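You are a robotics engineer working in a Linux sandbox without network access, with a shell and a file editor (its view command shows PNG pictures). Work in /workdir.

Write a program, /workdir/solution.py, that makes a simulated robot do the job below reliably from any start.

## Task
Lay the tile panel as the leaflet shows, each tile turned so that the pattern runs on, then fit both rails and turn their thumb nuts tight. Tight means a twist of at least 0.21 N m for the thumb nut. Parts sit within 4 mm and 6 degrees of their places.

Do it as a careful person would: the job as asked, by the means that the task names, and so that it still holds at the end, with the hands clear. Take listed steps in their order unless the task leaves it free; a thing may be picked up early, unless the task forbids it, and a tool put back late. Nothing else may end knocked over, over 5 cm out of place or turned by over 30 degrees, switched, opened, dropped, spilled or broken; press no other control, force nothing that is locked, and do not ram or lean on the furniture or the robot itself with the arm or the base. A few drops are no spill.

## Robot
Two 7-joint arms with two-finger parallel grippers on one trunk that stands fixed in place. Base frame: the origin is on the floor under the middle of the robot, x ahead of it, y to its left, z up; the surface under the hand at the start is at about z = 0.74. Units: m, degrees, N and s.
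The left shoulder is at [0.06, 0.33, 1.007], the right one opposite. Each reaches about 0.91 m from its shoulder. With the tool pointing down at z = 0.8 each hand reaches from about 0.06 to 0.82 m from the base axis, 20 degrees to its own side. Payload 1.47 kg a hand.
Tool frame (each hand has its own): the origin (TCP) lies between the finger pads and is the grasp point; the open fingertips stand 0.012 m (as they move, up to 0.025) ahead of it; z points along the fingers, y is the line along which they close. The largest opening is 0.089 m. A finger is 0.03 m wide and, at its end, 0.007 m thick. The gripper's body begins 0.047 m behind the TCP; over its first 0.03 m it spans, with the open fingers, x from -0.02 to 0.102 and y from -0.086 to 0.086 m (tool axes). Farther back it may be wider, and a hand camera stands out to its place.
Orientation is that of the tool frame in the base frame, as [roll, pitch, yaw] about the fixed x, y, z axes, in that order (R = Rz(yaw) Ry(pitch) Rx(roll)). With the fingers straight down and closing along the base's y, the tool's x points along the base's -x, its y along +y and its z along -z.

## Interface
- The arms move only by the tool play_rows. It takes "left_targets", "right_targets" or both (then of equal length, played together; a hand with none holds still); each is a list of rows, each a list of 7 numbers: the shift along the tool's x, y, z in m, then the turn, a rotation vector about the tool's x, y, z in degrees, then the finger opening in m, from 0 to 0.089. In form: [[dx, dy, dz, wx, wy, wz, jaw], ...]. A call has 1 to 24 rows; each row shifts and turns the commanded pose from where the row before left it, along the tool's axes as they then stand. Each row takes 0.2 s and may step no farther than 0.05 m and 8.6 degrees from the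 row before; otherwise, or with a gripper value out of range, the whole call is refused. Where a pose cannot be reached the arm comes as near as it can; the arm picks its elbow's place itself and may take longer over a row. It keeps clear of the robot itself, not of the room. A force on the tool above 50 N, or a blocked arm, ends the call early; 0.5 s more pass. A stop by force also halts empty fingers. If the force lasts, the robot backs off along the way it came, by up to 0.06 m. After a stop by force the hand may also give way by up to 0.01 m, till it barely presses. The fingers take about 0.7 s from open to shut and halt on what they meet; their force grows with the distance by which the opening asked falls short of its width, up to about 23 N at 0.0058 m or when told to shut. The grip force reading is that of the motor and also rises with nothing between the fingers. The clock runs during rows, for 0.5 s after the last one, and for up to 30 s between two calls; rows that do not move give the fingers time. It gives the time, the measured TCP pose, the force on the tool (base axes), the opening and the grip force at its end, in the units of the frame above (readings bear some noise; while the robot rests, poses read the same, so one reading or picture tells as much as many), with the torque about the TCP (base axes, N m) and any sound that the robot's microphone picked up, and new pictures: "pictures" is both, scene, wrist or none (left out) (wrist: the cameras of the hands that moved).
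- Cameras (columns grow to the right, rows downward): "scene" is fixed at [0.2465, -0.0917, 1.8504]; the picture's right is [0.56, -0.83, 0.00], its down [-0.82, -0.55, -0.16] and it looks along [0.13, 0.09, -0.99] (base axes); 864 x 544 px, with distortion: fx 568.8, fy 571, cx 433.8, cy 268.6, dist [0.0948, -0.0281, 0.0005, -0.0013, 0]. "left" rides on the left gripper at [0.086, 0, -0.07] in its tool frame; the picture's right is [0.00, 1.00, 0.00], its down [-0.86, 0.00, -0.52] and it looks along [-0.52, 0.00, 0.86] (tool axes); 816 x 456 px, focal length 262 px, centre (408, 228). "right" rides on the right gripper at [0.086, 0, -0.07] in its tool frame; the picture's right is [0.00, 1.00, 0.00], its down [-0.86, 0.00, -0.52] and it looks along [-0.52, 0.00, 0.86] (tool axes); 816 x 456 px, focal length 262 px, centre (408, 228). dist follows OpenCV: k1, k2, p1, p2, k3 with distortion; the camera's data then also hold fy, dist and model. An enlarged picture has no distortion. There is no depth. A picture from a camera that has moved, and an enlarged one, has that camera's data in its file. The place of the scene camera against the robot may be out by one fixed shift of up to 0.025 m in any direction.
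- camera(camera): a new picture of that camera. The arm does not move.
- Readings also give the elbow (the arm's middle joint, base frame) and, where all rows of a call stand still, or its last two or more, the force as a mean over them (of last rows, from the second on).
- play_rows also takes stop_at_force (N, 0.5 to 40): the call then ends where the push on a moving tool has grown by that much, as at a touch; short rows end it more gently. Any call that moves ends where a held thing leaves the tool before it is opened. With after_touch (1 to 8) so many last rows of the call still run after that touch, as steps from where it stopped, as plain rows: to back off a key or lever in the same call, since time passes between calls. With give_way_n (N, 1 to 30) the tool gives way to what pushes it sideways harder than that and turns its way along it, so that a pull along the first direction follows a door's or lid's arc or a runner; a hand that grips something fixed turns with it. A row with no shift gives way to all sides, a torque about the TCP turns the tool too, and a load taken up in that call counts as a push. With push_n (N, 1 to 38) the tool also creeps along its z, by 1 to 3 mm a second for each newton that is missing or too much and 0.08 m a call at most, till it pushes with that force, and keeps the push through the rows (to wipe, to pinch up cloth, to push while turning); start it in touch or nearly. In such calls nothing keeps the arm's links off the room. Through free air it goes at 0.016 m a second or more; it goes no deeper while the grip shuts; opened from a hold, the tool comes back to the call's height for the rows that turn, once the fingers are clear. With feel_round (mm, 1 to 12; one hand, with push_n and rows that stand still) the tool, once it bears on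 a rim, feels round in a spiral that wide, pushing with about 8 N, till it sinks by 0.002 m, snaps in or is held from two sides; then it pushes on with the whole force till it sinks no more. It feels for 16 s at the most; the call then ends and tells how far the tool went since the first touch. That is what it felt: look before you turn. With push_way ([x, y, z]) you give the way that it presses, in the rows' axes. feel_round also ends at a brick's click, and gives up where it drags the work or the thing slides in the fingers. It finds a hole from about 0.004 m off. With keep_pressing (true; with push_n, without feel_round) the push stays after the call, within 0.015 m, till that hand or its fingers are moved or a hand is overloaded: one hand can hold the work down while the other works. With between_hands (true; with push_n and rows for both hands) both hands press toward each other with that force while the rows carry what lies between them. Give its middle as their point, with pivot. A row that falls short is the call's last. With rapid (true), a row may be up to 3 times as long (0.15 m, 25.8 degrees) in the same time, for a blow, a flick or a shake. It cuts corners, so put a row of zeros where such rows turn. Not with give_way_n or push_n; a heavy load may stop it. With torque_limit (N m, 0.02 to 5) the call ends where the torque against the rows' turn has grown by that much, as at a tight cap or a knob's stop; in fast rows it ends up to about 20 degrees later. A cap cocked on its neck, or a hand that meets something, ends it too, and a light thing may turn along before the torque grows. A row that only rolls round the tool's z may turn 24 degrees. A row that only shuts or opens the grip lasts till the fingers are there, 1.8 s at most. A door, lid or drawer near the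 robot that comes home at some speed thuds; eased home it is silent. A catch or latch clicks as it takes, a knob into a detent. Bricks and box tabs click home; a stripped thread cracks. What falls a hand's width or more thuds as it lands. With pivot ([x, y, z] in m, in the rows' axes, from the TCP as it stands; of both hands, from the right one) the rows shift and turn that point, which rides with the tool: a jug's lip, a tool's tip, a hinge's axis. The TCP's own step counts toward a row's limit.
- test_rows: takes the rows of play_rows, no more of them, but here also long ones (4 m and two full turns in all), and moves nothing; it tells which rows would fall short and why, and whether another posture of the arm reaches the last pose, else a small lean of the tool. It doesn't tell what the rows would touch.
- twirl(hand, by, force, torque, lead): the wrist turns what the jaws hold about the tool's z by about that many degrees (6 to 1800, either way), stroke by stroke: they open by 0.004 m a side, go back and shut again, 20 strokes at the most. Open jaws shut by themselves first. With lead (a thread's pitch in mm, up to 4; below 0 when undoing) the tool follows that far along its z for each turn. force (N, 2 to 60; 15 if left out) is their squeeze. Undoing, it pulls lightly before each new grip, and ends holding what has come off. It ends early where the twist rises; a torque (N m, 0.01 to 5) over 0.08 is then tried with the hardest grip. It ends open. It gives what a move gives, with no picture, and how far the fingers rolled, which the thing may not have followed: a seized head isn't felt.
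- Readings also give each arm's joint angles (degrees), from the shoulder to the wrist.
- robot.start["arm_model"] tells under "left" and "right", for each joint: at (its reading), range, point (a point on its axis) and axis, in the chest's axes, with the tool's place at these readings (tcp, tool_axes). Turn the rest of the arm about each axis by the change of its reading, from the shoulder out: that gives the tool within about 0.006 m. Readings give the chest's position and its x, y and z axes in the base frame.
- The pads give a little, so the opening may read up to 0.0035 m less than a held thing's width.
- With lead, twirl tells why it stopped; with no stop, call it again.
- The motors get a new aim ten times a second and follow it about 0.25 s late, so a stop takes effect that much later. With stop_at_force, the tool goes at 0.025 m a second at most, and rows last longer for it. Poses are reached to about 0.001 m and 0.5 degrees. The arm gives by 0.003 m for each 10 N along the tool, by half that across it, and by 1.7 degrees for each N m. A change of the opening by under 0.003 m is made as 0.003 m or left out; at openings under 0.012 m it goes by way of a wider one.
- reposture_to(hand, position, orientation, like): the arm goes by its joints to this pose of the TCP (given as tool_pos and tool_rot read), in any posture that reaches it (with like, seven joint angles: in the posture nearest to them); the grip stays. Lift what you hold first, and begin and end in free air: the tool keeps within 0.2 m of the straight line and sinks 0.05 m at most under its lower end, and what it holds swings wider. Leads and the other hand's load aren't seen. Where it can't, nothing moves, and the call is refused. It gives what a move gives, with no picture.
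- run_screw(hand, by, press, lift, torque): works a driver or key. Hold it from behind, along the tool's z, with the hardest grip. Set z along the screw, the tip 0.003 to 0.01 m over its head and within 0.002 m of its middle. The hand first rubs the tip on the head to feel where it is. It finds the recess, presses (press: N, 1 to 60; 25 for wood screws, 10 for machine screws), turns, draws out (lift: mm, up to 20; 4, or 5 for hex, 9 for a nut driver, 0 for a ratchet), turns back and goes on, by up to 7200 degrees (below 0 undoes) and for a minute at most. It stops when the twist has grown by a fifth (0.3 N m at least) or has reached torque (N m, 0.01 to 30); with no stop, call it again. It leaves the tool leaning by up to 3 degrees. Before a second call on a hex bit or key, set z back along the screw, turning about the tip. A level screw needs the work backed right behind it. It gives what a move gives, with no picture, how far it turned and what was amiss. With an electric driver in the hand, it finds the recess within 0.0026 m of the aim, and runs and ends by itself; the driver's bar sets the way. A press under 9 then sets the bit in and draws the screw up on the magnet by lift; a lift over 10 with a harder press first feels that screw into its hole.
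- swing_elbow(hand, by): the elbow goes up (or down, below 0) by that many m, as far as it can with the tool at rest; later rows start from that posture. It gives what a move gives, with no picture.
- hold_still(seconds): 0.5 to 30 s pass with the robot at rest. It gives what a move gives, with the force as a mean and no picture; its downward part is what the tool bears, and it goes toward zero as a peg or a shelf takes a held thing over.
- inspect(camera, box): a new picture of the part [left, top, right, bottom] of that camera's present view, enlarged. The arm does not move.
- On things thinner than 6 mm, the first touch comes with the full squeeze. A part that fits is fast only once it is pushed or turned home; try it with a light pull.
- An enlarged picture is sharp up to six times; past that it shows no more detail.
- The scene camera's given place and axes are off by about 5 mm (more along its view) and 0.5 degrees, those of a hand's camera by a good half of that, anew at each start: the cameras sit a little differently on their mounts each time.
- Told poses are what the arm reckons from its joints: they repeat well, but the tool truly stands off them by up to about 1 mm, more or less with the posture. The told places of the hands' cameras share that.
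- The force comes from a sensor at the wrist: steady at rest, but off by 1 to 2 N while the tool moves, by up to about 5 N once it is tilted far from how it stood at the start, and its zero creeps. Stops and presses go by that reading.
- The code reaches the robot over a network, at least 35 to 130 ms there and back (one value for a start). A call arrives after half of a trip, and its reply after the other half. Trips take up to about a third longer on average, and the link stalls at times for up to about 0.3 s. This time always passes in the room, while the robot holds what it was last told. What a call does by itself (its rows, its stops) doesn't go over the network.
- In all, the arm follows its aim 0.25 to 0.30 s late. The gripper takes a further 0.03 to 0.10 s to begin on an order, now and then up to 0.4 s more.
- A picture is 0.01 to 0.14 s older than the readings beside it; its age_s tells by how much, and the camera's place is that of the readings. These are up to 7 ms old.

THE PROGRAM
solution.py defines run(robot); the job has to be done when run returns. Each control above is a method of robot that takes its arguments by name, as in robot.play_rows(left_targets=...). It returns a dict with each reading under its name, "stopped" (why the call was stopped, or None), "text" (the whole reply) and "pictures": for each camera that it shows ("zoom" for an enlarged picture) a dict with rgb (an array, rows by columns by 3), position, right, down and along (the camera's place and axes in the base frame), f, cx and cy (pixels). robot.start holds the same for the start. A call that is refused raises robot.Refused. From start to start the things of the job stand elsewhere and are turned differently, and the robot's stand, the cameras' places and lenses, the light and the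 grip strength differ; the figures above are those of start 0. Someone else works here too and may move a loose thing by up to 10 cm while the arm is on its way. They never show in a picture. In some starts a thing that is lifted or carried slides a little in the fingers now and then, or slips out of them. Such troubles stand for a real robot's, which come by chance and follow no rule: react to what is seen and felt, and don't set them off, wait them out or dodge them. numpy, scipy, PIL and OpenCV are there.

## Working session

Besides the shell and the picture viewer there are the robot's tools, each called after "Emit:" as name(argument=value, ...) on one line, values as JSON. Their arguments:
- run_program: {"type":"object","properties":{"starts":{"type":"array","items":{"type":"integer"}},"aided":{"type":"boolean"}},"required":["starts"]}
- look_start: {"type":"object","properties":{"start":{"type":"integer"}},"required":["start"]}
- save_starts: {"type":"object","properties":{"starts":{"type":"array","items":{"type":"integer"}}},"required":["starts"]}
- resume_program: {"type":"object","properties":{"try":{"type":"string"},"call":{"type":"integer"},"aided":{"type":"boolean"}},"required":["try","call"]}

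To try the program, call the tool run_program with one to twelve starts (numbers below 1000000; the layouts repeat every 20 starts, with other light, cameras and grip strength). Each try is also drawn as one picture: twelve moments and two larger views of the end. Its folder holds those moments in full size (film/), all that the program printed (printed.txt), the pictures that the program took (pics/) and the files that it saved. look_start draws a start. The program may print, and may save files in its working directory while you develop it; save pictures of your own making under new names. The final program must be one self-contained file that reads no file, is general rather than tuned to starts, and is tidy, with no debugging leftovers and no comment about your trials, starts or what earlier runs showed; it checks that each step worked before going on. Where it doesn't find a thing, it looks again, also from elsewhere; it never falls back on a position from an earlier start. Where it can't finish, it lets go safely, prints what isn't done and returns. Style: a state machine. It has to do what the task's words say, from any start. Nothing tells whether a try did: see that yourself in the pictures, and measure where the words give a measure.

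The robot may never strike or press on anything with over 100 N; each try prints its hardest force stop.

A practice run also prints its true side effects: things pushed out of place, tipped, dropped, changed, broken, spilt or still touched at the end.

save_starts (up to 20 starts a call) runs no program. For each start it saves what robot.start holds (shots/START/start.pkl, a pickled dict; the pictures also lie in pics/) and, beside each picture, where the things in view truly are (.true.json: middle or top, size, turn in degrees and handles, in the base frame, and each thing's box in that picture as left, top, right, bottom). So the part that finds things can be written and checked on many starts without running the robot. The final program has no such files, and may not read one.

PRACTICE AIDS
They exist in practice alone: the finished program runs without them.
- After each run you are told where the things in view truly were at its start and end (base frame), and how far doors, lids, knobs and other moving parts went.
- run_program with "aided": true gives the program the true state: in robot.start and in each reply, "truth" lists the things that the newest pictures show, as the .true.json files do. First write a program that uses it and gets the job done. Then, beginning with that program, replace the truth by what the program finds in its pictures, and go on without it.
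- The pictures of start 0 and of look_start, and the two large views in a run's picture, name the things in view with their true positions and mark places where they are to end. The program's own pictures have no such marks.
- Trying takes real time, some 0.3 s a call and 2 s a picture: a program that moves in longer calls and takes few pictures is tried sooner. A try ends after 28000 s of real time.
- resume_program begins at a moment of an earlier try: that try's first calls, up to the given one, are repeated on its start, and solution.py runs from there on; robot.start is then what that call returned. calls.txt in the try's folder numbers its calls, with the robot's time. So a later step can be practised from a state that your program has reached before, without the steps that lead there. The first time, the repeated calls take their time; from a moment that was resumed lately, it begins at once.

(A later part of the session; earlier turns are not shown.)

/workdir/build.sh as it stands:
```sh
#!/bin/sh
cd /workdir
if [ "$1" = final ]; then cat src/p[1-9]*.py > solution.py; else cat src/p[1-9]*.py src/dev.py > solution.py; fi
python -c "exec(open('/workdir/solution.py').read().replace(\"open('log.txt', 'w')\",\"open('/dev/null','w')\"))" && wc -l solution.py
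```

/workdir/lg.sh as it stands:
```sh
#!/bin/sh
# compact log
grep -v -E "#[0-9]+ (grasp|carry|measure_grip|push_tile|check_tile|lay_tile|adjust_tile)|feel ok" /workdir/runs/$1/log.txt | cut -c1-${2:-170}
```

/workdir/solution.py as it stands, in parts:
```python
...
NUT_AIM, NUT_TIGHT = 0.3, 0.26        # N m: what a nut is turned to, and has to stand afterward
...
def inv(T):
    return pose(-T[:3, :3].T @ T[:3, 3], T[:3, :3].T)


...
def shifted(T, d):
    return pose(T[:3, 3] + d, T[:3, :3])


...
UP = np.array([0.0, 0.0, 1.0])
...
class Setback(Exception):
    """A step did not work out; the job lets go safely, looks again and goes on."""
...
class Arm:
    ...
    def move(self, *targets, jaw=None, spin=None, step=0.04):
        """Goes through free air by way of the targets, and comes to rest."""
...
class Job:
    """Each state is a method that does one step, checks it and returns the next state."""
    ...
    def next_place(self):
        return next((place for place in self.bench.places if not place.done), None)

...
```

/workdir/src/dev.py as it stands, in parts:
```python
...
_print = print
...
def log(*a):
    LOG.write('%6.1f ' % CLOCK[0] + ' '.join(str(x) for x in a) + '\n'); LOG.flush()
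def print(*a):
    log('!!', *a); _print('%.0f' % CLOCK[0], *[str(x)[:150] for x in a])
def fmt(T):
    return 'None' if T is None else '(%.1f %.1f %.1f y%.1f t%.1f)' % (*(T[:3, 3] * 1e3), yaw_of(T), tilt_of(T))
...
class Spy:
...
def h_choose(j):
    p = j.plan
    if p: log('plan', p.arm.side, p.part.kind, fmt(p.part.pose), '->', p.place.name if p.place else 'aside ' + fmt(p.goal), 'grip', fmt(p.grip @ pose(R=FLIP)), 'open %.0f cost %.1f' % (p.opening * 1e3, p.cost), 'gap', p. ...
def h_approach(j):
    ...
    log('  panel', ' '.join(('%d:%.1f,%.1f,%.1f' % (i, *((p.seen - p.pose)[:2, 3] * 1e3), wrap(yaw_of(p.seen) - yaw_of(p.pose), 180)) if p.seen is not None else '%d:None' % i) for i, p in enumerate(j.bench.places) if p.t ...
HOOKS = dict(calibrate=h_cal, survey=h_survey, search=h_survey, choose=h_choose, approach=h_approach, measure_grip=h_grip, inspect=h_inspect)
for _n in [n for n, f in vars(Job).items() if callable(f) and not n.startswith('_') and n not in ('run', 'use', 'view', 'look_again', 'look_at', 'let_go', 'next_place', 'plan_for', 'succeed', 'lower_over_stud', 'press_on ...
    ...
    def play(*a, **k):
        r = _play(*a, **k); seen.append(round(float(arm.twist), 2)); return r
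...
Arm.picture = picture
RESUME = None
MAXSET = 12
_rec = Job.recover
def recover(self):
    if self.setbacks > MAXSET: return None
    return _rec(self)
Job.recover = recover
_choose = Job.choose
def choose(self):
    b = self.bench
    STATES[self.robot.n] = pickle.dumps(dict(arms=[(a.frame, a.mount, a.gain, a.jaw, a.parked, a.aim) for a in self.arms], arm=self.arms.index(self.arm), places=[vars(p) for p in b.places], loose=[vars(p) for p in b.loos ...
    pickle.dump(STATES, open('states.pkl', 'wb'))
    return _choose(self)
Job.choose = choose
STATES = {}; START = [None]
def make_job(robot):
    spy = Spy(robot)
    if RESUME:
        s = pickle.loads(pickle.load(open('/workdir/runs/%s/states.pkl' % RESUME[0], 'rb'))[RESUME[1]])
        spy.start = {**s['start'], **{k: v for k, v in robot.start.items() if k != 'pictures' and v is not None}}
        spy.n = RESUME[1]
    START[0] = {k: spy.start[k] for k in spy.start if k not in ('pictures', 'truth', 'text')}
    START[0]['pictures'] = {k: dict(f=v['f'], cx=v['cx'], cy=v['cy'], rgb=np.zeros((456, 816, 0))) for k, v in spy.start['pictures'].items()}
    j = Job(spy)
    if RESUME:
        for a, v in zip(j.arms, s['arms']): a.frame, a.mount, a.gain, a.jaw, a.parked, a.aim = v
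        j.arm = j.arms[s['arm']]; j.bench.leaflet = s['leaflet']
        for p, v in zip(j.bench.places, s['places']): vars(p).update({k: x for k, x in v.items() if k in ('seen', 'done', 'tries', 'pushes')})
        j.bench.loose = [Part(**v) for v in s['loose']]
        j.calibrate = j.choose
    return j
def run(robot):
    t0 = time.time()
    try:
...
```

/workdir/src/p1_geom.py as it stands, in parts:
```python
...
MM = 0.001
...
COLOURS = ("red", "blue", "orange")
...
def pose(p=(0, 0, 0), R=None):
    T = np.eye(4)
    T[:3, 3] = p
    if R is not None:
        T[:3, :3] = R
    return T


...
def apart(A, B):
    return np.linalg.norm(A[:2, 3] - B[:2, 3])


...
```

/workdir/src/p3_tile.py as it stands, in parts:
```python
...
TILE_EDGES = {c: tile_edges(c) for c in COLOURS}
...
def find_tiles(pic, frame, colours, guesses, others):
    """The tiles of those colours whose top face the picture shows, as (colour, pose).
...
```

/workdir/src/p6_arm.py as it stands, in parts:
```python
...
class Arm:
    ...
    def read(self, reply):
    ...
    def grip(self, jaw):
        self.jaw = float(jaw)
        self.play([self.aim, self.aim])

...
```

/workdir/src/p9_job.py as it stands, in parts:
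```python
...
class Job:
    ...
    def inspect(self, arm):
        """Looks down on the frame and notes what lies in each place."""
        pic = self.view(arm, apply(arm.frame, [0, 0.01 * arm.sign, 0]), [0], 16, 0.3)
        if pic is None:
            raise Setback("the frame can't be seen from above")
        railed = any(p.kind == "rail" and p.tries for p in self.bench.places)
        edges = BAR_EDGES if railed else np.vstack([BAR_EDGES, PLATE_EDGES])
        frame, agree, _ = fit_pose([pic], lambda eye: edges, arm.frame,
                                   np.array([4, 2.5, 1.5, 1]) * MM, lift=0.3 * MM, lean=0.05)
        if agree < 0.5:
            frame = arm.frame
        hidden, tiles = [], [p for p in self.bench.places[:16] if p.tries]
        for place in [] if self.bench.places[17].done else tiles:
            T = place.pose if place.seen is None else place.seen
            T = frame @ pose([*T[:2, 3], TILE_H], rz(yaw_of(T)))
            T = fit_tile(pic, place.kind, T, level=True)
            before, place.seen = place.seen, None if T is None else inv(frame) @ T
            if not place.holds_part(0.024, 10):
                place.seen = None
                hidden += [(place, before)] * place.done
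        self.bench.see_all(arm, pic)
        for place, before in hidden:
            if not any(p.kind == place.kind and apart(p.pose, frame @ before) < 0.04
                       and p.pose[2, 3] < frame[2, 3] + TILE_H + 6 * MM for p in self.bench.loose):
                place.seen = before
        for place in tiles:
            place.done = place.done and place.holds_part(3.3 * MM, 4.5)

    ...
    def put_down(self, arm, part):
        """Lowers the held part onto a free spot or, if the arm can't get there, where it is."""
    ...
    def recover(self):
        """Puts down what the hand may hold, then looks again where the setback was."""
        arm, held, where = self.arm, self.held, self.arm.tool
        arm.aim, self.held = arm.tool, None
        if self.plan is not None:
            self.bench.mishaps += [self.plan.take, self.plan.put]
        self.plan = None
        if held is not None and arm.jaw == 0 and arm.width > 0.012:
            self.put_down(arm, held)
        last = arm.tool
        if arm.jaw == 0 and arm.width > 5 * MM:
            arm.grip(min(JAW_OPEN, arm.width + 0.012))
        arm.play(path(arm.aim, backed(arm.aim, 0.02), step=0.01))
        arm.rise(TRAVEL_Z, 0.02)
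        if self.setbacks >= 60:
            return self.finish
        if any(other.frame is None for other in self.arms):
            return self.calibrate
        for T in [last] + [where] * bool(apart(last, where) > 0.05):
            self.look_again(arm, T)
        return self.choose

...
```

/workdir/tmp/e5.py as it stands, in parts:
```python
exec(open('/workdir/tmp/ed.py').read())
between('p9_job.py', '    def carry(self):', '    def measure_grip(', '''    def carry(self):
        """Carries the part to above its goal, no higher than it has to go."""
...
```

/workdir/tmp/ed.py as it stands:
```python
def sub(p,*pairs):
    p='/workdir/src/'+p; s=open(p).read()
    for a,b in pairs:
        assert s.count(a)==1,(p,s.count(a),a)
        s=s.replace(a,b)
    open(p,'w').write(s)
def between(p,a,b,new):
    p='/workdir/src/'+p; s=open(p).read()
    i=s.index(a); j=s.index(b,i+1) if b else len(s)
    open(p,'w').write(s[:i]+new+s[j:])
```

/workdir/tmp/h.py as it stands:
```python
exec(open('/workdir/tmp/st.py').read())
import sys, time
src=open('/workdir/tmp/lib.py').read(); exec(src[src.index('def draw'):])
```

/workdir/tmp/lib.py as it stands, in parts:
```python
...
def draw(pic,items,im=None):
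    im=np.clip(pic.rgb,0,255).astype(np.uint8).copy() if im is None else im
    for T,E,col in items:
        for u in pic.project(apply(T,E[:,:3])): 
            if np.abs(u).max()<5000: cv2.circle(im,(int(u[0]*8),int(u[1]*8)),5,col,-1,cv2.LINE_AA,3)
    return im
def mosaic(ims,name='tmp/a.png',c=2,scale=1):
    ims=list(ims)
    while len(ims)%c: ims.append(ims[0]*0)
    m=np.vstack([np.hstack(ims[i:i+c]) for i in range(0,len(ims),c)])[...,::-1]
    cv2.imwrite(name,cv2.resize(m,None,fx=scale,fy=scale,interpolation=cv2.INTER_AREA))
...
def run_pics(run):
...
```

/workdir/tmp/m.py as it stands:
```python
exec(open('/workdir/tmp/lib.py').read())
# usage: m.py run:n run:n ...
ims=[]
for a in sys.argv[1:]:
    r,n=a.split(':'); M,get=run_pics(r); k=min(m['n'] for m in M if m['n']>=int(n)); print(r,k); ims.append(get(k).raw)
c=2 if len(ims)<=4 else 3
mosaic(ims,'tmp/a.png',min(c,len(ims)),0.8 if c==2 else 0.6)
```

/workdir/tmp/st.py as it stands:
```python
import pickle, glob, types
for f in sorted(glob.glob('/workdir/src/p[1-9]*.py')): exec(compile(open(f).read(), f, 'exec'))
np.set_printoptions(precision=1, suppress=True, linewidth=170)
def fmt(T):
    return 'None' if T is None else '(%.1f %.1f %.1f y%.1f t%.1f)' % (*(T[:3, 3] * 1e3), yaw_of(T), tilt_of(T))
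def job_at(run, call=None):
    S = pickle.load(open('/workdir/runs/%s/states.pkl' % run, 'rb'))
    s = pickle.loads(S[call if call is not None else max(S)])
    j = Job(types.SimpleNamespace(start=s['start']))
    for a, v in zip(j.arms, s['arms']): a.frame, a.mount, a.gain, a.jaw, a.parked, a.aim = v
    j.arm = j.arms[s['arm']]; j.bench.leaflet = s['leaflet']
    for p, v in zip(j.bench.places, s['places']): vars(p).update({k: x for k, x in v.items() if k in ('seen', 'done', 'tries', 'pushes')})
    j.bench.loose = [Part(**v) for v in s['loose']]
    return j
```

```bash
cd /workdir && python - <<'E'
exec(open('tmp/ed.py').read())
sub('p9_job.py',("""        if held is not None and arm.jaw == 0 and arm.width > 0.012:
            self.put_down(arm, held)
""","""        if held is not None and arm.jaw == 0:
            arm.grip(0)
            if arm.width > 8 * MM:
                self.put_down(arm, held)
"""))
E
cat > tmp/c6.py <<'E'
exec(open('tmp/h.py').read())
OLD={}
for f in sorted(glob.glob('tmp/src_019/p[1-7]*.py')): exec(open(f).read(),OLD)
M,get=run_pics('019_start24'); ims=[]
for m in [m for m in M if 206<m['n']<230]:
    p=get(m['n']); F=m['frame']; t0=time.time()
    o=OLD['find_tiles'](p,F); t1=time.time(); n=find_tiles(p,F,COLOURS,[],[]); t2=time.time()
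    print(m['n'],len(o),len(n),'%.1f %.1f'%(t1-t0,t2-t1),[(c,fmt(T)) for c,T in n if not any(apart(T,U)<0.004 for _,U in o)])
    ims.append(draw(p,[(T,TILE_EDGES[c],(0,255,0)) for c,T in n]))
mosaic(ims[:4],'tmp/a.png',2,0.8)
E
python tmp/c6.py
```

```text
210 7 7 0.4 0.4 []
213 8 9 0.4 0.6 [('blue', '(459.5 312.6 770.3 y90.9 t21.4)')]
216 1 1 0.2 0.4 []
222 7 7 0.4 0.4 []
225 8 8 0.5 0.6 []
228 2 2 0.2 0.2 []
```

View /workdir/tmp/a.png

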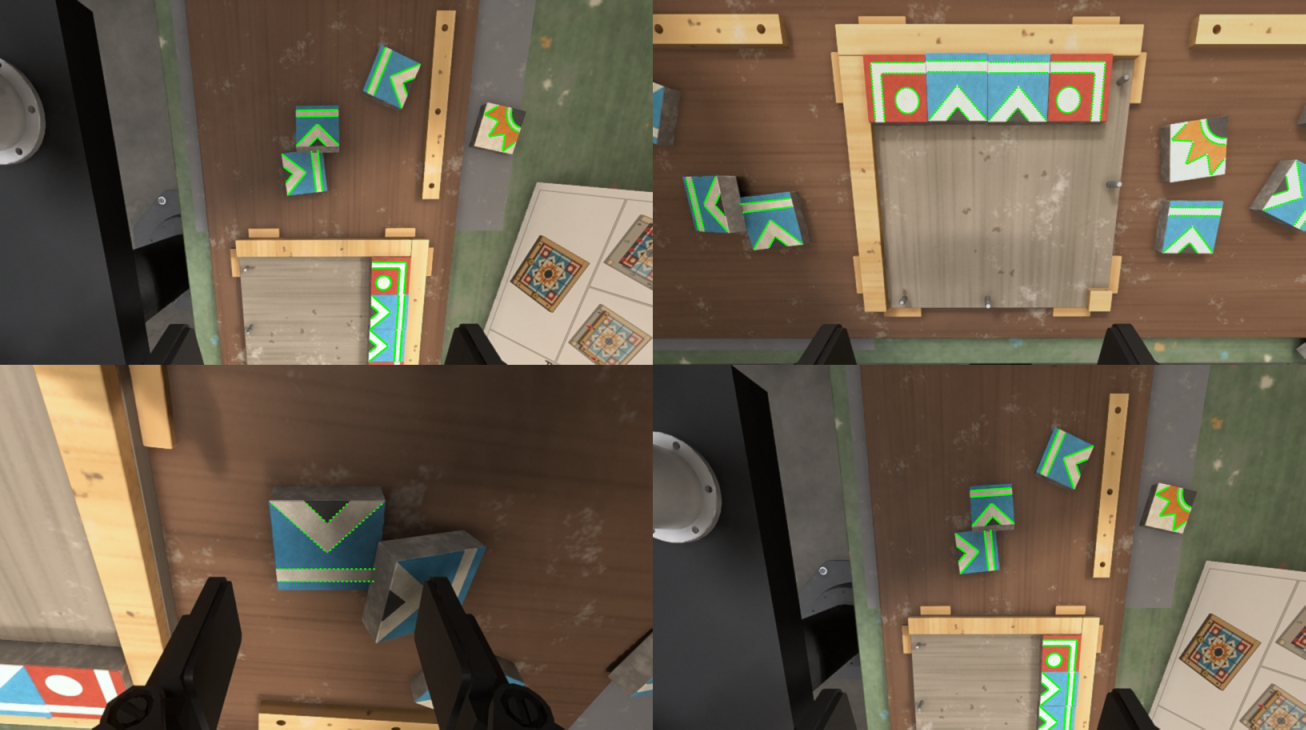

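```bash
cd /workdir && python - <<'E'
exec(open('tmp/ed.py').read())
sub('dev.py',("RESUME = None\n","""RESUME = None
DROP = {}
UNDO = 0
RNG = [None]; DROPPED = {}
_carry = Job.carry
@functools.wraps(_carry)
def carry(self):
    plan, arm = self.plan, self.arm
    kind = 'tile' if plan.part.kind in COLOURS else plan.part.kind
    key = self.next_place().name
    if RNG[0].random() < DROP.get(kind, 0) and DROPPED.get(key, 0) < 2 and len(plan.way) > 3:
        DROPPED[key] = DROPPED.get(key, 0) + 1
        k = max(2, int(len(plan.way) * RNG[0].uniform(0.3, 1.0)))
        arm.move(plan.way[0], step=0.012); arm.play(plan.way[1:k])
        log('DROP', plan.part.kind, 'at', fmt(inv(arm.frame) @ arm.tool @ inv(plan.grip)))
        arm.jaw = arm.width + 0.006; arm.play((plan.way[k:] + plan.way[-1:] * 2)[:2]); arm.jaw = 0
        arm.play([shifted(arm.aim, 0.01 * UP)], ) if 0 else None
        arm.jaw = arm.width; self.held = None
        raise Setback('forced drop')
    return _carry(self)
Job.carry = carry
_check = Job.check_nut
@functools.wraps(_check)
def check_nut(self):
    global NUT_TIGHT
    place = self.next_place()
    if place.tries == 1 and place.pushes == 0 and RNG[0].random() < UNDO:
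        log('FORCED UNDO'); place.pushes = 2; keep, NUT_TIGHT = NUT_TIGHT, 9
        try: return _check(self)
        finally: NUT_TIGHT = keep
    return _check(self)
Job.check_nut = check_nut
"""),
("    spy = Spy(robot)\n","    spy = Spy(robot); RNG[0] = np.random.default_rng(int(np.asarray(robot.start['pictures']['scene']['rgb']).sum()) if robot.start.get('pictures', {}).get('scene') else 1)\n"),
("def print(*a):\n    log('!!', *a); _print(","def print(*a):\n    log('!!', *a)\n    if 'Setback' not in str(a[0]): _print("),
("p.place.name if p.place else 'aside ' + fmt(p.goal)","p.place.name if p.place else ('drag ' if p.dragged else 'aside ') + fmt(p.goal)"),
("_cal, survey","_cal, survey"))
E
cat > tmp/stress.py <<'E'
DROP = dict(tile=0.25, rail=0.7, nut=0.7); UNDO = 0.2; MAXSET = 45
E
./build.sh && cat tmp/stress.py >> solution.py
```

```text
2097 solution.py
```

Emit:
run_program(starts=[40,41,42,43,44,45,46,47], aided=true)

```text
start 40: the program ran to its end; ended at 1147 s after 758 calls; force stops 0; side effects: none; picture: runs/021_start40/film.png
truly, at the start (base frame, m): little red tile middle [0.491, 0.3, 0.76], turned -70.0 degrees; little blue tile middle [0.618, 0.443, 0.755], turned -122.0 degrees; little blue tile middle [0.414, 0.176, 0.76], turned 161.0 degrees; little red tile middle [0.407, -0.204, 0.76], turned 1.0 degrees; little blue tile middle [0.406, -0.283, 0.76], turned -92.0 degrees; little orange tile middle [0.406, -0.371, 0.76], turned -91.0 degrees; little orange tile middle [0.488, 0.195, 0.76], turned -92.0 degrees; little blue tile middle [0.488, -0.283, 0.76], turned 88.0 degrees; little blue tile middle [0.57, 0.195, 0.76], turned -3.0 degrees; little orange tile middle [0.506, -0.382, 0.76], turned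 -179.0 degrees; little orange tile middle [0.562, -0.207, 0.76], turned 126.0 degrees; little blue tile middle [0.498, 0.444, 0.755], turned 114.0 degrees; little red tile middle [0.385, 0.296, 0.76], turned 11.0 degrees; little blue tile middle [0.569, 0.273, 0.76], turned -8.0 degrees; little blue tile middle [0.488, -0.195, 0.76], turned -90.0 degrees; little red tile middle [0.438, -0.442, 0.754], turned -93.0 degrees
truly, at the end (base frame, m): little red tile middle [0.452, 0.077, 0.772], turned 0.0 degrees; little blue tile middle [0.504, -0.074, 0.772], turned 180.0 degrees; little blue tile middle [0.453, 0.027, 0.772], turned 90.0 degrees; little red tile middle [0.453, -0.076, 0.772], turned 90.0 degrees; little blue tile middle [0.604, -0.024, 0.772], turned -90.0 degrees; little orange tile middle [0.554, 0.026, 0.772], turned -90.0 degrees; little orange tile middle [0.503, 0.026, 0.772], turned 0.0 degrees; little blue tile middle [0.554, -0.075, 0.772], turned 180.0 degrees; little blue tile middle [0.503, 0.076, 0.772], turned 0.0 degrees; little orange tile middle [0.554, -0.024, 0.772], turned 180.0 degrees; little orange tile middle [0.504, -0.024, 0.772], turned 90.0 degrees; little blue tile middle [0.605, 0.026, 0.772], turned -90.0 degrees; little red tile middle [0.604, 0.076, 0.772], turned -90.0 degrees; little blue tile middle [0.554, 0.076, 0.772], turned 0.0 degrees; little blue tile middle [0.454, -0.024, 0.772], turned 90.0 degrees; little red tile middle [0.605, -0.074, 0.772], turned -180.0 degrees
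1147 lace, before)] * place.done
              ~~~~~~~~~~~~~~~~~~^~~~~~~~~~~~
TypeError: can't multiply sequence by non-int of type 'numpy.bool'

start 41: the program ran to its end; ended at 3104 s after 1855 calls; force stops 0; side effects: none; picture: runs/021_start41/film.png
truly, at the start (base frame, m): little red tile middle [0.395, 0.439, 0.76], turned 130.0 degrees; little blue tile middle [0.379, 0.551, 0.748], turned -101.0 degrees; little blue tile middle [0.444, 0.309, 0.76], turned -98.0 degrees; little red tile middle [0.406, -0.095, 0.76], turned 1.0 degrees; little blue tile middle [0.384, -0.227, 0.76], turned 96.0 degrees; little orange tile middle [0.407, -0.334, 0.756], turned -75.0 degrees; little orange tile middle [0.742, 0.36, 0.748], turned -125.0 degrees; little blue tile middle [0.566, -0.341, 0.755], turned -19.0 degrees; little blue tile middle [0.57, 0.295, 0.76], turned -3.0 degrees; little orange tile middle [0.588, -0.213, 0.76], turned 102.0 degrees; little orange tile middle [0.582, -0.1, 0.76], turned 91.0 degrees; little blue tile middle [0.581, 0.395, 0.76], turned 30.0 degrees; little red tile middle [0.351, 0.338, 0.756], turned 176.0 degrees; little blue tile middle [0.481, 0.438, 0.76], turned 156.0 degrees; little blue tile middle [0.496, -0.107, 0.76], turned 52.0 degrees; little red tile middle [0.498, -0.251, 0.76], turned 90.0 degrees
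truly, at the end (base frame, m): little red tile middle [0.454, 0.025, 0.772], turned 91.0 degrees; little blue tile middle [0.555, 0.176, 0.772], turned 0.0 degrees; little blue tile middle [0.605, 0.127, 0.772], turned -90.0 degrees; little red tile middle [0.605, 0.177, 0.772], turned -90.0 degrees; little blue tile middle [0.505, 0.176, 0.772], turned 0.0 degrees; little orange tile middle [0.555, 0.126, 0.772], turned -90.0 degrees; little orange tile middle [0.504, 0.076, 0.772], turned 90.0 degrees; little blue tile middle [0.504, 0.025, 0.772], turned 180.0 degrees; little blue tile middle [0.454, 0.076, 0.772], turned 91.0 degrees; little orange tile middle [0.505, 0.126, 0.772], turned 0.0 degrees; little orange tile middle [0.555, 0.075, 0.772], turned 179.0 degrees; little blue tile middle [0.605, 0.076, 0.772], turned -90.0 degrees; little red tile middle [0.454, 0.176, 0.772], turned 1.0 degrees; little blue tile middle [0.453, 0.126, 0.772], turned 91.0 degrees; little blue tile middle [0.554, 0.025, 0.772], turned 180.0 degrees; little red tile middle [0.605, 0.025, 0.772], turned -180.0 degrees
3104 Not done: the right rail; the near rail; the right nut; the near nut

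start 42: the program ran to its end; ended at 1162 s after 769 calls; force stops 0; side effects: none; picture: runs/021_start42/film.png
truly, at the start (base frame, m): little red tile middle [0.361, 0.384, 0.756], turned -31.0 degrees; little blue tile middle [0.488, 0.233, 0.76], turned -178.0 degrees; little blue tile middle [0.37, 0.13, 0.76], turned -144.0 degrees; little red tile middle [0.376, -0.24, 0.76], turned -98.0 degrees; little blue tile middle [0.419, -0.341, 0.76], turned 11.0 degrees; little orange tile middle [0.406, -0.421, 0.76], turned -91.0 degrees; little orange tile middle [0.488, 0.145, 0.76], turned -92.0 degrees; little blue tile middle [0.488, -0.333, 0.76], turned 88.0 degrees; little blue tile middle [0.566, 0.126, 0.76], turned -145.0 degrees; little orange tile middle [0.57, -0.333, 0.76], turned 88.0 degrees; little orange tile middle [0.57, -0.245, 0.76], turned 178.0 degrees; little blue tile middle [0.574, 0.305, 0.76], turned 10.0 degrees; little red tile middle [0.367, 0.284, 0.76], turned 142.0 degrees; little blue tile middle [0.488, 0.397, 0.748], turned -176.0 degrees; little blue tile middle [0.488, -0.245, 0.76], turned -90.0 degrees; little red tile middle [0.558, -0.44, 0.76], turned -51.0 degrees
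truly, at the end (base frame, m): little red tile middle [0.453, -0.125, 0.772], turned 90.0 degrees; little blue tile middle [0.504, 0.026, 0.772], turned 0.0 degrees; little blue tile middle [0.554, -0.124, 0.772], turned -180.0 degrees; little red tile middle [0.605, -0.124, 0.772], turned -180.0 degrees; little blue tile middle [0.604, -0.023, 0.772], turned -90.0 degrees; little orange tile middle [0.554, -0.023, 0.772], turned -90.0 degrees; little orange tile middle [0.504, -0.024, 0.772], turned 0.0 degrees; little blue tile middle [0.604, -0.073, 0.772], turned -90.0 degrees; little blue tile middle [0.453, -0.074, 0.772], turned 90.0 degrees; little orange tile middle [0.554, -0.074, 0.772], turned 180.0 degrees; little orange tile middle [0.504, -0.074, 0.772], turned 90.0 degrees; little blue tile middle [0.454, -0.024, 0.772], turned 90.0 degrees; little red tile middle [0.605, 0.027, 0.772], turned -90.0 degrees; little blue tile middle [0.554, 0.027, 0.772], turned 0.0 degrees; little blue tile middle [0.504, -0.125, 0.772], turned 180.0 degrees; little red tile middle [0.454, 0.026, 0.772], turned 0.0 degrees
1162 lace, before)] * place.done
              ~~~~~~~~~~~~~~~~~~^~~~~~~~~~~~
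TypeError: can't multiply sequence by non-int of type 'numpy.bool'

start 43: the program ran to its end; ended at 1349 s after 795 calls; force stops 0; side effects: none; picture: runs/021_start43/film.png
truly, at the start (base frame, m): little red tile middle [0.401, 0.391, 0.76], turned -109.0 degrees; little blue tile middle [0.401, 0.475, 0.76], turned -163.0 degrees; little blue tile middle [0.323, 0.278, 0.76], turned -168.0 degrees; little red tile middle [0.308, -0.107, 0.76], turned 13.0 degrees; little blue tile middle [0.272, -0.222, 0.76], turned 177.0 degrees; little orange tile middle [0.299, -0.334, 0.756], turned 15.0 degrees; little orange tile middle [0.448, 0.296, 0.76], turned -132.0 degrees; little blue tile middle [0.388, -0.183, 0.76], turned 88.0 degrees; little blue tile middle [0.539, 0.292, 0.76], turned 171.0 degrees; little orange tile middle [0.395, -0.328, 0.758], turned -159.0 degrees; little orange tile middle [0.47, -0.095, 0.76], turned 178.0 degrees; little blue tile middle [0.513, 0.558, 0.748], turned 150.0 degrees; little red tile middle [0.306, 0.383, 0.76], turned 179.0 degrees; little blue tile middle [0.341, 0.554, 0.754], turned -33.0 degrees; little blue tile middle [0.388, -0.095, 0.76], turned -90.0 degrees; little red tile middle [0.621, -0.21, 0.754], turned 76.0 degrees
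truly, at the end (base frame, m): little red tile middle [0.505, 0.176, 0.772], turned -90.0 degrees; little blue tile middle [0.401, 0.475, 0.76], turned -162.0 degrees; little blue tile middle [0.47, 0.341, 0.769], turned -5.0 degrees; little red tile middle [0.504, 0.024, 0.772], turned 180.0 degrees; little blue tile middle [0.404, 0.176, 0.772], turned 0.0 degrees; little orange tile middle [0.404, 0.125, 0.772], turned 0.0 degrees; little orange tile middle [0.448, 0.297, 0.76], turned -131.0 degrees; little blue tile middle [0.505, 0.076, 0.772], turned -90.0 degrees; little blue tile middle [0.505, 0.126, 0.772], turned -90.0 degrees; little orange tile middle [0.454, 0.126, 0.772], turned -90.0 degrees; little orange tile middle [0.453, 0.076, 0.772], turned 180.0 degrees; little blue tile middle [0.454, 0.176, 0.772], turned 0.0 degrees; little red tile middle [0.44, 0.256, 0.772], turned -21.0 degrees; little blue tile middle [0.374, 0.437, 0.77], turned -48.0 degrees; little blue tile middle [0.453, 0.024, 0.772], turned 180.0 degrees; little red tile middle [0.622, -0.21, 0.754], turned 76.0 degrees
1349 Not done: the orange tile in row 3, column 3; the blue tile in row 3, column 4; the red tile in row 4, column 1; the blue tile in row 4, column 2; the

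start 44: the program ran to its end; ended at 1176 s after 739 calls; force stops 0; side effects: none; picture: runs/021_start44/film.png
truly, at the start (base frame, m): little red tile middle [0.343, 0.492, 0.755], turned -59.0 degrees; little blue tile middle [0.45, 0.359, 0.76], turned 5.0 degrees; little blue tile middle [0.37, 0.215, 0.76], turned -5.0 degrees; little red tile middle [0.341, -0.13, 0.76], turned 35.0 degrees; little blue tile middle [0.321, -0.228, 0.76], turned -65.0 degrees; little orange tile middle [0.309, -0.335, 0.759], turned 78.0 degrees; little orange tile middle [0.683, 0.307, 0.748], turned 79.0 degrees; little blue tile middle [0.467, -0.241, 0.76], turned 156.0 degrees; little blue tile middle [0.444, 0.257, 0.76], turned -83.0 degrees; little orange tile middle [0.551, -0.264, 0.76], turned -100.0 degrees; little orange tile middle [0.508, -0.138, 0.76], turned 9.0 degrees; little blue tile middle [0.513, 0.485, 0.756], turned -101.0 degrees; little red tile middle [0.329, 0.328, 0.76], turned -156.0 degrees; little blue tile middle [0.545, 0.359, 0.76], turned 68.0 degrees; little blue tile middle [0.438, -0.145, 0.76], turned -90.0 degrees; little red tile middle [0.438, -0.321, 0.76], turned -93.0 degrees
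truly, at the end (base frame, m): little red tile middle [0.402, 0.126, 0.772], turned -1.0 degrees; little blue tile middle [0.453, 0.126, 0.772], turned 0.0 degrees; little blue tile middle [0.554, 0.076, 0.772], turned -90.0 degrees; little red tile middle [0.554, -0.025, 0.772], turned 180.0 degrees; little blue tile middle [0.554, 0.025, 0.772], turned -90.0 degrees; little orange tile middle [0.454, 0.025, 0.772], turned 90.0 degrees; little orange tile middle [0.453, 0.076, 0.772], turned 0.0 degrees; little blue tile middle [0.504, -0.025, 0.772], turned 180.0 degrees; little blue tile middle [0.504, 0.125, 0.772], turned -1.0 degrees; little orange tile middle [0.504, 0.025, 0.772], turned 180.0 degrees; little orange tile middle [0.504, 0.075, 0.772], turned -90.0 degrees; little blue tile middle [0.454, -0.025, 0.772], turned 180.0 degrees; little red tile middle [0.554, 0.126, 0.772], turned -90.0 degrees; little blue tile middle [0.402, 0.076, 0.772], turned 90.0 degrees; little blue tile middle [0.404, 0.025, 0.772], turned 89.0 degrees; little red tile middle [0.403, -0.025, 0.772], turned 89.0 degrees
1176 lace, before)] * place.done
              ~~~~~~~~~~~~~~~~~~^~~~~~~~~~~~
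TypeError: can't multiply sequence by non-int of type 'numpy.bool'

start 45: the program ran to its end; ended at 1229 s after 812 calls; force stops 0; side effects: none; picture: runs/021_start45/film.png
truly, at the start (base frame, m): little red tile middle [0.516, 0.502, 0.748], turned -73.0 degrees; little blue tile middle [0.379, 0.383, 0.76], turned -148.0 degrees; little blue tile middle [0.406, 0.245, 0.76], turned -3.0 degrees; little red tile middle [0.417, -0.166, 0.76], turned -80.0 degrees; little blue tile middle [0.391, -0.24, 0.76], turned 17.0 degrees; little orange tile middle [0.399, -0.35, 0.76], turned -20.0 degrees; little orange tile middle [0.488, 0.245, 0.76], turned -92.0 degrees; little blue tile middle [0.488, -0.233, 0.76], turned 88.0 degrees; little blue tile middle [0.563, 0.235, 0.76], turned 23.0 degrees; little orange tile middle [0.718, -0.215, 0.755], turned -50.0 degrees; little orange tile middle [0.572, -0.194, 0.76], turned 143.0 degrees; little blue tile middle [0.509, 0.421, 0.76], turned 176.0 degrees; little red tile middle [0.399, 0.502, 0.748], turned -70.0 degrees; little blue tile middle [0.475, 0.322, 0.76], turned 103.0 degrees; little blue tile middle [0.488, -0.145, 0.76], turned -90.0 degrees; little red tile middle [0.509, -0.39, 0.755], turned 30.0 degrees
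truly, at the end (base frame, m): little red tile middle [0.454, 0.126, 0.772], turned 0.0 degrees; little blue tile middle [0.605, 0.076, 0.772], turned -90.0 degrees; little blue tile middle [0.504, 0.126, 0.772], turned 0.0 degrees; little red tile middle [0.604, -0.025, 0.772], turned 180.0 degrees; little blue tile middle [0.605, 0.026, 0.772], turned -90.0 degrees; little orange tile middle [0.554, 0.076, 0.772], turned -90.0 degrees; little orange tile middle [0.504, 0.076, 0.772], turned 0.0 degrees; little blue tile middle [0.554, -0.025, 0.772], turned 180.0 degrees; little blue tile middle [0.454, 0.026, 0.772], turned 90.0 degrees; little orange tile middle [0.504, 0.026, 0.772], turned 90.0 degrees; little orange tile middle [0.555, 0.026, 0.772], turned 180.0 degrees; little blue tile middle [0.453, 0.076, 0.772], turned 90.0 degrees; little red tile middle [0.605, 0.126, 0.772], turned -90.0 degrees; little blue tile middle [0.555, 0.126, 0.772], turned 0.0 degrees; little blue tile middle [0.504, -0.024, 0.772], turned 180.0 degrees; little red tile middle [0.453, -0.025, 0.772], turned 90.0 degrees
1229 lace, before)] * place.done
              ~~~~~~~~~~~~~~~~~~^~~~~~~~~~~~
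TypeError: can't multiply sequence by non-int of type 'numpy.bool'

start 46: the program ran to its end; ended at 1118 s after 746 calls; force stops 0; side effects: none; picture: runs/021_start46/film.png
truly, at the start (base frame, m): little red tile middle [0.335, 0.414, 0.76], turned -43.0 degrees; little blue tile middle [0.409, 0.459, 0.748], turned -2.0 degrees; little blue tile middle [0.34, 0.177, 0.76], turned 87.0 degrees; little red tile middle [0.346, -0.219, 0.76], turned 43.0 degrees; little blue tile middle [0.334, -0.305, 0.76], turned 155.0 degrees; little orange tile middle [0.324, -0.382, 0.76], turned -8.0 degrees; little orange tile middle [0.438, 0.195, 0.76], turned -92.0 degrees; little blue tile middle [0.438, -0.283, 0.76], turned 88.0 degrees; little blue tile middle [0.554, 0.191, 0.76], turned 87.0 degrees; little orange tile middle [0.523, -0.325, 0.76], turned -37.0 degrees; little orange tile middle [0.539, -0.228, 0.76], turned -159.0 degrees; little blue tile middle [0.53, 0.312, 0.76], turned 1.0 degrees; little red tile middle [0.33, 0.327, 0.76], turned -103.0 degrees; little blue tile middle [0.516, 0.451, 0.748], turned -10.0 degrees; little blue tile middle [0.438, -0.195, 0.76], turned -90.0 degrees; little red tile middle [0.439, -0.427, 0.758], turned 71.0 degrees
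truly, at the end (base frame, m): little red tile middle [0.403, -0.075, 0.772], turned 90.0 degrees; little blue tile middle [0.504, 0.076, 0.772], turned 0.0 degrees; little blue tile middle [0.554, 0.026, 0.772], turned -90.0 degrees; little red tile middle [0.554, 0.077, 0.772], turned -90.0 degrees; little blue tile middle [0.554, -0.024, 0.772], turned -90.0 degrees; little orange tile middle [0.504, 0.026, 0.772], turned -90.0 degrees; little orange tile middle [0.454, -0.025, 0.772], turned 90.0 degrees; little blue tile middle [0.453, -0.075, 0.772], turned 180.0 degrees; little blue tile middle [0.403, -0.025, 0.772], turned 90.0 degrees; little orange tile middle [0.504, -0.024, 0.772], turned -180.0 degrees; little orange tile middle [0.454, 0.026, 0.772], turned 0.0 degrees; little blue tile middle [0.453, 0.076, 0.772], turned 0.0 degrees; little red tile middle [0.403, 0.076, 0.772], turned 0.0 degrees; little blue tile middle [0.404, 0.026, 0.772], turned 90.0 degrees; little blue tile middle [0.504, -0.075, 0.772], turned 180.0 degrees; little red tile middle [0.554, -0.074, 0.772], turned 180.0 degrees
1118 lace, before)] * place.done
              ~~~~~~~~~~~~~~~~~~^~~~~~~~~~~~
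TypeError: can't multiply sequence by non-int of type 'numpy.bool'

start 47: the program ran to its end; ended at 1226 s after 775 calls; force stops 0; side effects: none; picture: runs/021_start47/film.png
truly, at the start (base frame, m): little red tile middle [0.46, 0.222, 0.76], turned 157.0 degrees; little blue tile middle [0.388, 0.233, 0.76], turned -178.0 degrees; little blue tile middle [0.252, 0.135, 0.757], turned -75.0 degrees; little red tile middle [0.256, -0.231, 0.758], turned -93.0 degrees; little blue tile middle [0.306, -0.333, 0.76], turned -92.0 degrees; little orange tile middle [0.335, -0.404, 0.76], turned 159.0 degrees; little orange tile middle [0.388, 0.145, 0.76], turned -92.0 degrees; little blue tile middle [0.388, -0.333, 0.76], turned 88.0 degrees; little blue tile middle [0.56, 0.155, 0.76], turned 90.0 degrees; little orange tile middle [0.47, -0.333, 0.76], turned 88.0 degrees; little orange tile middle [0.47, -0.245, 0.76], turned 178.0 degrees; little blue tile middle [0.553, 0.251, 0.76], turned 128.0 degrees; little red tile middle [0.306, 0.233, 0.76], turned 179.0 degrees; little blue tile middle [0.388, 0.321, 0.76], turned 88.0 degrees; little blue tile middle [0.385, -0.218, 0.76], turned 97.0 degrees; little red tile middle [0.42, -0.453, 0.76], turned -75.0 degrees
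truly, at the end (base frame, m): little red tile middle [0.352, 0.027, 0.772], turned 0.0 degrees; little blue tile middle [0.403, 0.027, 0.772], turned 0.0 degrees; little blue tile middle [0.403, -0.125, 0.772], turned 180.0 degrees; little red tile middle [0.353, -0.125, 0.772], turned 90.0 degrees; little blue tile middle [0.454, -0.125, 0.772], turned 180.0 degrees; little orange tile middle [0.454, -0.023, 0.772], turned -90.0 degrees; little orange tile middle [0.403, -0.075, 0.772], turned 90.0 degrees; little blue tile middle [0.505, -0.023, 0.772], turned -90.0 degrees; little blue tile middle [0.353, -0.075, 0.772], turned 90.0 degrees; little orange tile middle [0.454, -0.074, 0.772], turned 180.0 degrees; little orange tile middle [0.404, -0.024, 0.772], turned 0.0 degrees; little blue tile middle [0.353, -0.024, 0.772], turned 90.0 degrees; little red tile middle [0.503, 0.027, 0.772], turned -90.0 degrees; little blue tile middle [0.453, 0.027, 0.772], turned 0.0 degrees; little blue tile middle [0.504, -0.073, 0.772], turned -90.0 degrees; little red tile middle [0.504, -0.124, 0.772], turned -179.0 degrees
1225 lace, before)] * place.done
              ~~~~~~~~~~~~~~~~~~^~~~~~~~~~~~
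TypeError: can't multiply sequence by non-int of type 'numpy.bool'
```

```bash
cd /workdir && python - <<'E'
exec(open('tmp/ed.py').read())
sub('p9_job.py',("""                hidden += [(place, before)] * place.done
""","""                if place.done:
                    hidden.append((place, before))
"""),
("""        for T in [last] + [where] * bool(apart(last, where) > 0.05):
""","""        for T in [last, where] if apart(last, where) > 0.05 else [last]:
"""))
E
cat > ev.sh <<'E'
#!/bin/sh
# events only
grep -E "DROP|!!|aside|drag |search|SOUND|FORCED|twist |Error" /workdir/runs/$1/log.txt | grep -v -E "forced drop|#[0-9]+ set_aside" | sed -e 's/; the commanded pose.*//' -e 's/ grip (.*cost/ c/' -e 's/Setback in //' | cut -c1-${2:-140}
E
chmod +x ev.sh; ./ev.sh 021_start43 | tail -42;  echo; ./ev.sh 021_start41 | awk '$1>1100' | head -30
```

```text
 926.7 #554 search left
 935.2 #559 search right
 942.0 #564 search left
 948.0 #569 search right
 953.9 #574 search left
 959.8 #579 search right
 967.4 #584 search left
 972.5 #589 search right
 978.2 #594 search left
 983.6 #599 search right
 992.3 #604 search left
1004.1 #609 search right
1015.1 #614 search left
1026.0 #619 search right
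1036.1 #624 search left
1065.9 DROP orange at (-86.4 -205.4 40.5 y97.1 t8.5)
1120.3 #675 search left
1124.2 #678 search left
1134.1 #683 search right
1143.4 #688 search left
1152.6 #693 search right
1159.7 #698 search left
1165.7 #703 search right
1171.9 #708 search left
1179.6 #713 search right
1187.6 #718 search left
1192.7 #723 search right
1198.4 #728 search left
1203.9 #733 search right
1212.6 #738 search left
1224.2 #743 search right
1235.4 #748 search left
1246.3 #753 search right
1256.6 #758 search left
1268.8 #763 search right
1281.0 #768 search left
1293.7 #773 search right
1305.6 #778 search left
1317.1 #783 search right
1329.2 #788 search left
1341.0 #793 search right
1349.4 !! Not done: the orange tile in row 3, column 3; the blue tile in row 3, column 4; the red tile in row 4, column 1; the blue tile in 

1149.3 DROP rail at (20.4 -140.1 43.4 y15.2 t0.2)
1230.6 !! press_rail: the rail does not lie flat on its posts
1234.5 plan right rail (528.5 -12.5 783.8 y0.8 t5.7) -> drag (549.3 -24.6 783.8 y0.8 t5.7) c 40.7 gap None
1242.7 #760 drag right
1262.3 plan right rail (528.4 -13.9 783.1 y0.2 t5.7) -> drag (528.2 -53.9 783.1 y0.2 t5.7) c 43.7 gap None
1266.4 #774 drag right
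1283.1 plan right rail (528.1 -13.6 783.3 y0.2 t5.6) -> drag (548.9 -25.7 783.3 y0.2 t5.6) c 45.7 gap None
1286.6 #788 drag right
1304.0 plan right rail (528.4 -13.9 783.2 y0.1 t5.8) -> drag (528.3 -53.9 783.2 y0.1 t5.8) c 48.7 gap None
1309.0 #802 drag right
1329.2 plan right rail (528.1 -13.7 783.1 y0.0 t5.6) -> drag (548.8 -25.7 783.1 y0.0 t5.6) c 45.7 gap None
1336.0 #816 drag right
1356.5 plan right rail (527.9 -14.0 783.3 y0.2 t5.9) -> drag (548.7 -26.1 783.3 y0.2 t5.9) c 45.7 gap None
1360.8 #830 drag right
1376.8 plan right rail (528.0 -13.9 783.2 y0.2 t5.8) -> drag (548.8 -25.9 783.2 y0.2 t5.8) c 50.7 gap None
1380.4 #844 drag right
1397.4 plan right rail (528.3 -13.1 782.9 y0.6 t5.4) -> drag (549.0 -25.1 782.9 y0.6 t5.4) c 50.7 gap None
1402.6 #858 drag right
1421.4 plan right rail (528.2 -14.1 783.2 y0.2 t5.9) -> drag (528.1 -54.1 783.2 y0.2 t5.9) c 53.7 gap None
1428.3 #872 drag right
1449.6 plan right rail (528.7 -14.3 782.5 y0.1 t5.2) -> drag (528.5 -54.3 782.5 y0.1 t5.2) c 53.7 gap None
1453.8 #886 drag right
1471.1 plan right rail (528.5 -14.2 783.0 y0.1 t5.4) -> drag (528.3 -54.2 783.0 y0.1 t5.4) c 58.7 gap None
1474.4 #900 drag right
1492.7 plan right rail (528.3 -14.3 783.0 y0.2 t5.8) -> drag (528.3 -38.3 783.0 y0.2 t5.8) c 58.6 gap None
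1497.8 #914 drag right
1517.1 plan right rail (528.3 -14.2 783.2 y0.2 t5.6) -> drag (528.1 -54.2 783.2 y0.2 t5.6) c 58.7 gap None
1524.0 #928 drag right
1545.8 plan right rail (528.3 -14.3 783.3 y0.2 t5.7) -> drag (528.3 -38.3 783.3 y0.2 t5.7) c 58.6 gap None
1550.1 #942 drag right
```

```bash
cd /workdir && ./lg.sh 021_start41 | awk '$1>1145 && $1<1240' | cut -c1-150; ./ev.sh 021_start43 | grep -v search | head -30;  ./lg.sh 021_start43 | grep -A12 "DROP orange" | cut -c1-190| head -30; python tmp/m.py 021_start41:752 021_start41:757 021_start43:678 021_start43:560
```

```text
1149.3 DROP rail at (20.4 -140.1 43.4 y15.2 t0.2)
1150.4 !! Setback in carry: forced drop
1150.4 #701 recover right
1153.2 #703 inspect right
1156.2   panel 15:-0.2,-0.4,0.4 loose 4
1156.2 plan left rail (653.0 376.3 761.4 y90.3 t0.0) -> the right rail grip (0.0 0.0 20.9 y0.0 t0.0) open 37 cost 14.7 gap None
1156.2 #706 approach right
1165.6   seen (652.9 375.8 762.0 y90.2 t0.0) truth-est [ -48.9 -198.8   15. ] open 37
1180.4 #718 fit_rail left
1180.4   in hand (-0.38 0.32 -0.42 | 0.00 0.01 -0.20) w 20.7 truth-est [-24.7  37.1 -29.4]
1183.7    feel HIT off [ 0.4 -0.1 10.3] F [-0.6 -0.5 -0.6]
1189.3    #722 stopped: stopped in row 2 (left hand): it sank and bears again, or is held from two sides; the commanded pose is now the measured one
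1189.3    #722 play_rows {'push_n': 3, 'feel_round': 3} left joints allow a turn about the tool's z of: [70.0, -350.0] / the left tool went since the 
1191.9 #724 press_rail left
1197.1    feel HIT off [-0.   0.3 20.4] F [-0.1 -0.3  0.5]
1204.2    feel HIT off [ 0.2 -1.1 10.6] F [-0.7 -0.4  0.3]
1205.3 #734 inspect left
1212.2   panel 15:-0.2,-0.5,0.6 16:-0.0,0.0,0.0 loose 3
1212.2 #738 press_rail left
1217.8    feel HIT off [ 0.4 -0.2 20.5] F [-0.5 -0.6  0.2]
1225.1    feel HIT off [ 0.1  0.1 10.4] F [-0.4 -0.2  0.4]
1226.2 #747 inspect left
1230.6   panel 15:-0.3,-0.6,0.5 16:-0.0,0.0,0.0 loose 3
1230.6 !! Setback in press_rail: the rail does not lie flat on its posts
1230.6 #751 recover left
1232.4 #752 inspect left
1234.5   panel 15:-0.4,-0.7,0.6 16:None loose 4
1234.5 plan right rail (528.5 -12.5 783.8 y0.8 t5.7) -> drag (549.3 -24.6 783.8 y0.8 t5.7) grip (4.2 -0.0 36.3 y90.0 t5.7) open 0 cost 40.7 gap None
1234.5 #755 approach left
 123.8 !! approach: the part is no longer where it was
 149.0 DROP red at (13.5 152.5 36.0 y72.1 t0.1)
 214.0 DROP blue at (24.5 55.7 42.0 y-15.8 t0.3)
 246.0 DROP blue at (-50.1 342.1 41.8 y42.4 t10.9)
 468.2 !! lay_tile: the tile came down on something
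 518.4 !! lay_tile: the tile came down on something
 544.4 plan left blue (453.0 152.6 773.9 y-8.4 t11.2) -> drag (432.3 164.6 773.9 y-8.4 t11.2) c 43.7 gap None
 556.4 plan left blue (450.0 151.7 784.4 y-9.7 t18.4) -> aside (468.9 339.6 767.5 y90.0 t0.0) c 8.3 gap None
 604.6 DROP blue at (-22.4 138.1 53.5 y11.6 t0.1)
 801.4 DROP blue at (-87.5 -80.1 36.5 y18.6 t0.2)
 807.7 plan left blue (342.0 19.8 781.0 y20.4 t28.5) -> aside (348.8 299.9 767.5 y-90.0 t0.0) c 22.3 gap None
 812.0 plan left blue (343.1 20.0 783.6 y18.1 t13.4) -> aside (348.8 299.9 767.5 y90.0 t0.0) c 7.1 gap None
 858.1 DROP blue at (-73.5 178.9 36.1 y90.1 t0.0)
1065.9 DROP orange at (-86.4 -205.4 40.5 y97.1 t8.5)
1349.4 !! Not done: the orange tile in row 3, column 3; the blue tile in row 3, column 4; the red tile in row 4, column 1; the blue tile in 
1065.9 DROP orange at (-86.4 -205.4 40.5 y97.1 t8.5)
1066.9 !! Setback in carry: forced drop
1066.9 #639 recover right
1076.0 #644 inspect right
1079.8   panel  loose 10
1079.8 plan left orange (341.7 -103.1 767.6 y97.1 t0.0) -> the orange tile in row 3, column 2 grip (0.0 0.0 11.1 y180.0 t0.0) open 66 cost 10.9 gap 0
1079.8 #647 approach right
1089.4   seen (342.3 -102.8 767.5 y96.9 t0.0) truth-est [-0.3 -0.2  0.5] open 66
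1098.3   in hand (-0.16 -0.32 0.26 | 0.58 -0.21 0.09) w 50.0 truth-est [-0.9 -0.1  1.5]
1103.7    feel HIT off [ 0.3 -0.2  0.9] F [ 0.4  0.  -0.2]
1114.7 #671 inspect left
1120.3   panel 9:-0.2,0.1,-0.1 loose 9
1120.3 #675 search left
021_start41 755
021_start41 760
021_start43 678
021_start43 564
```

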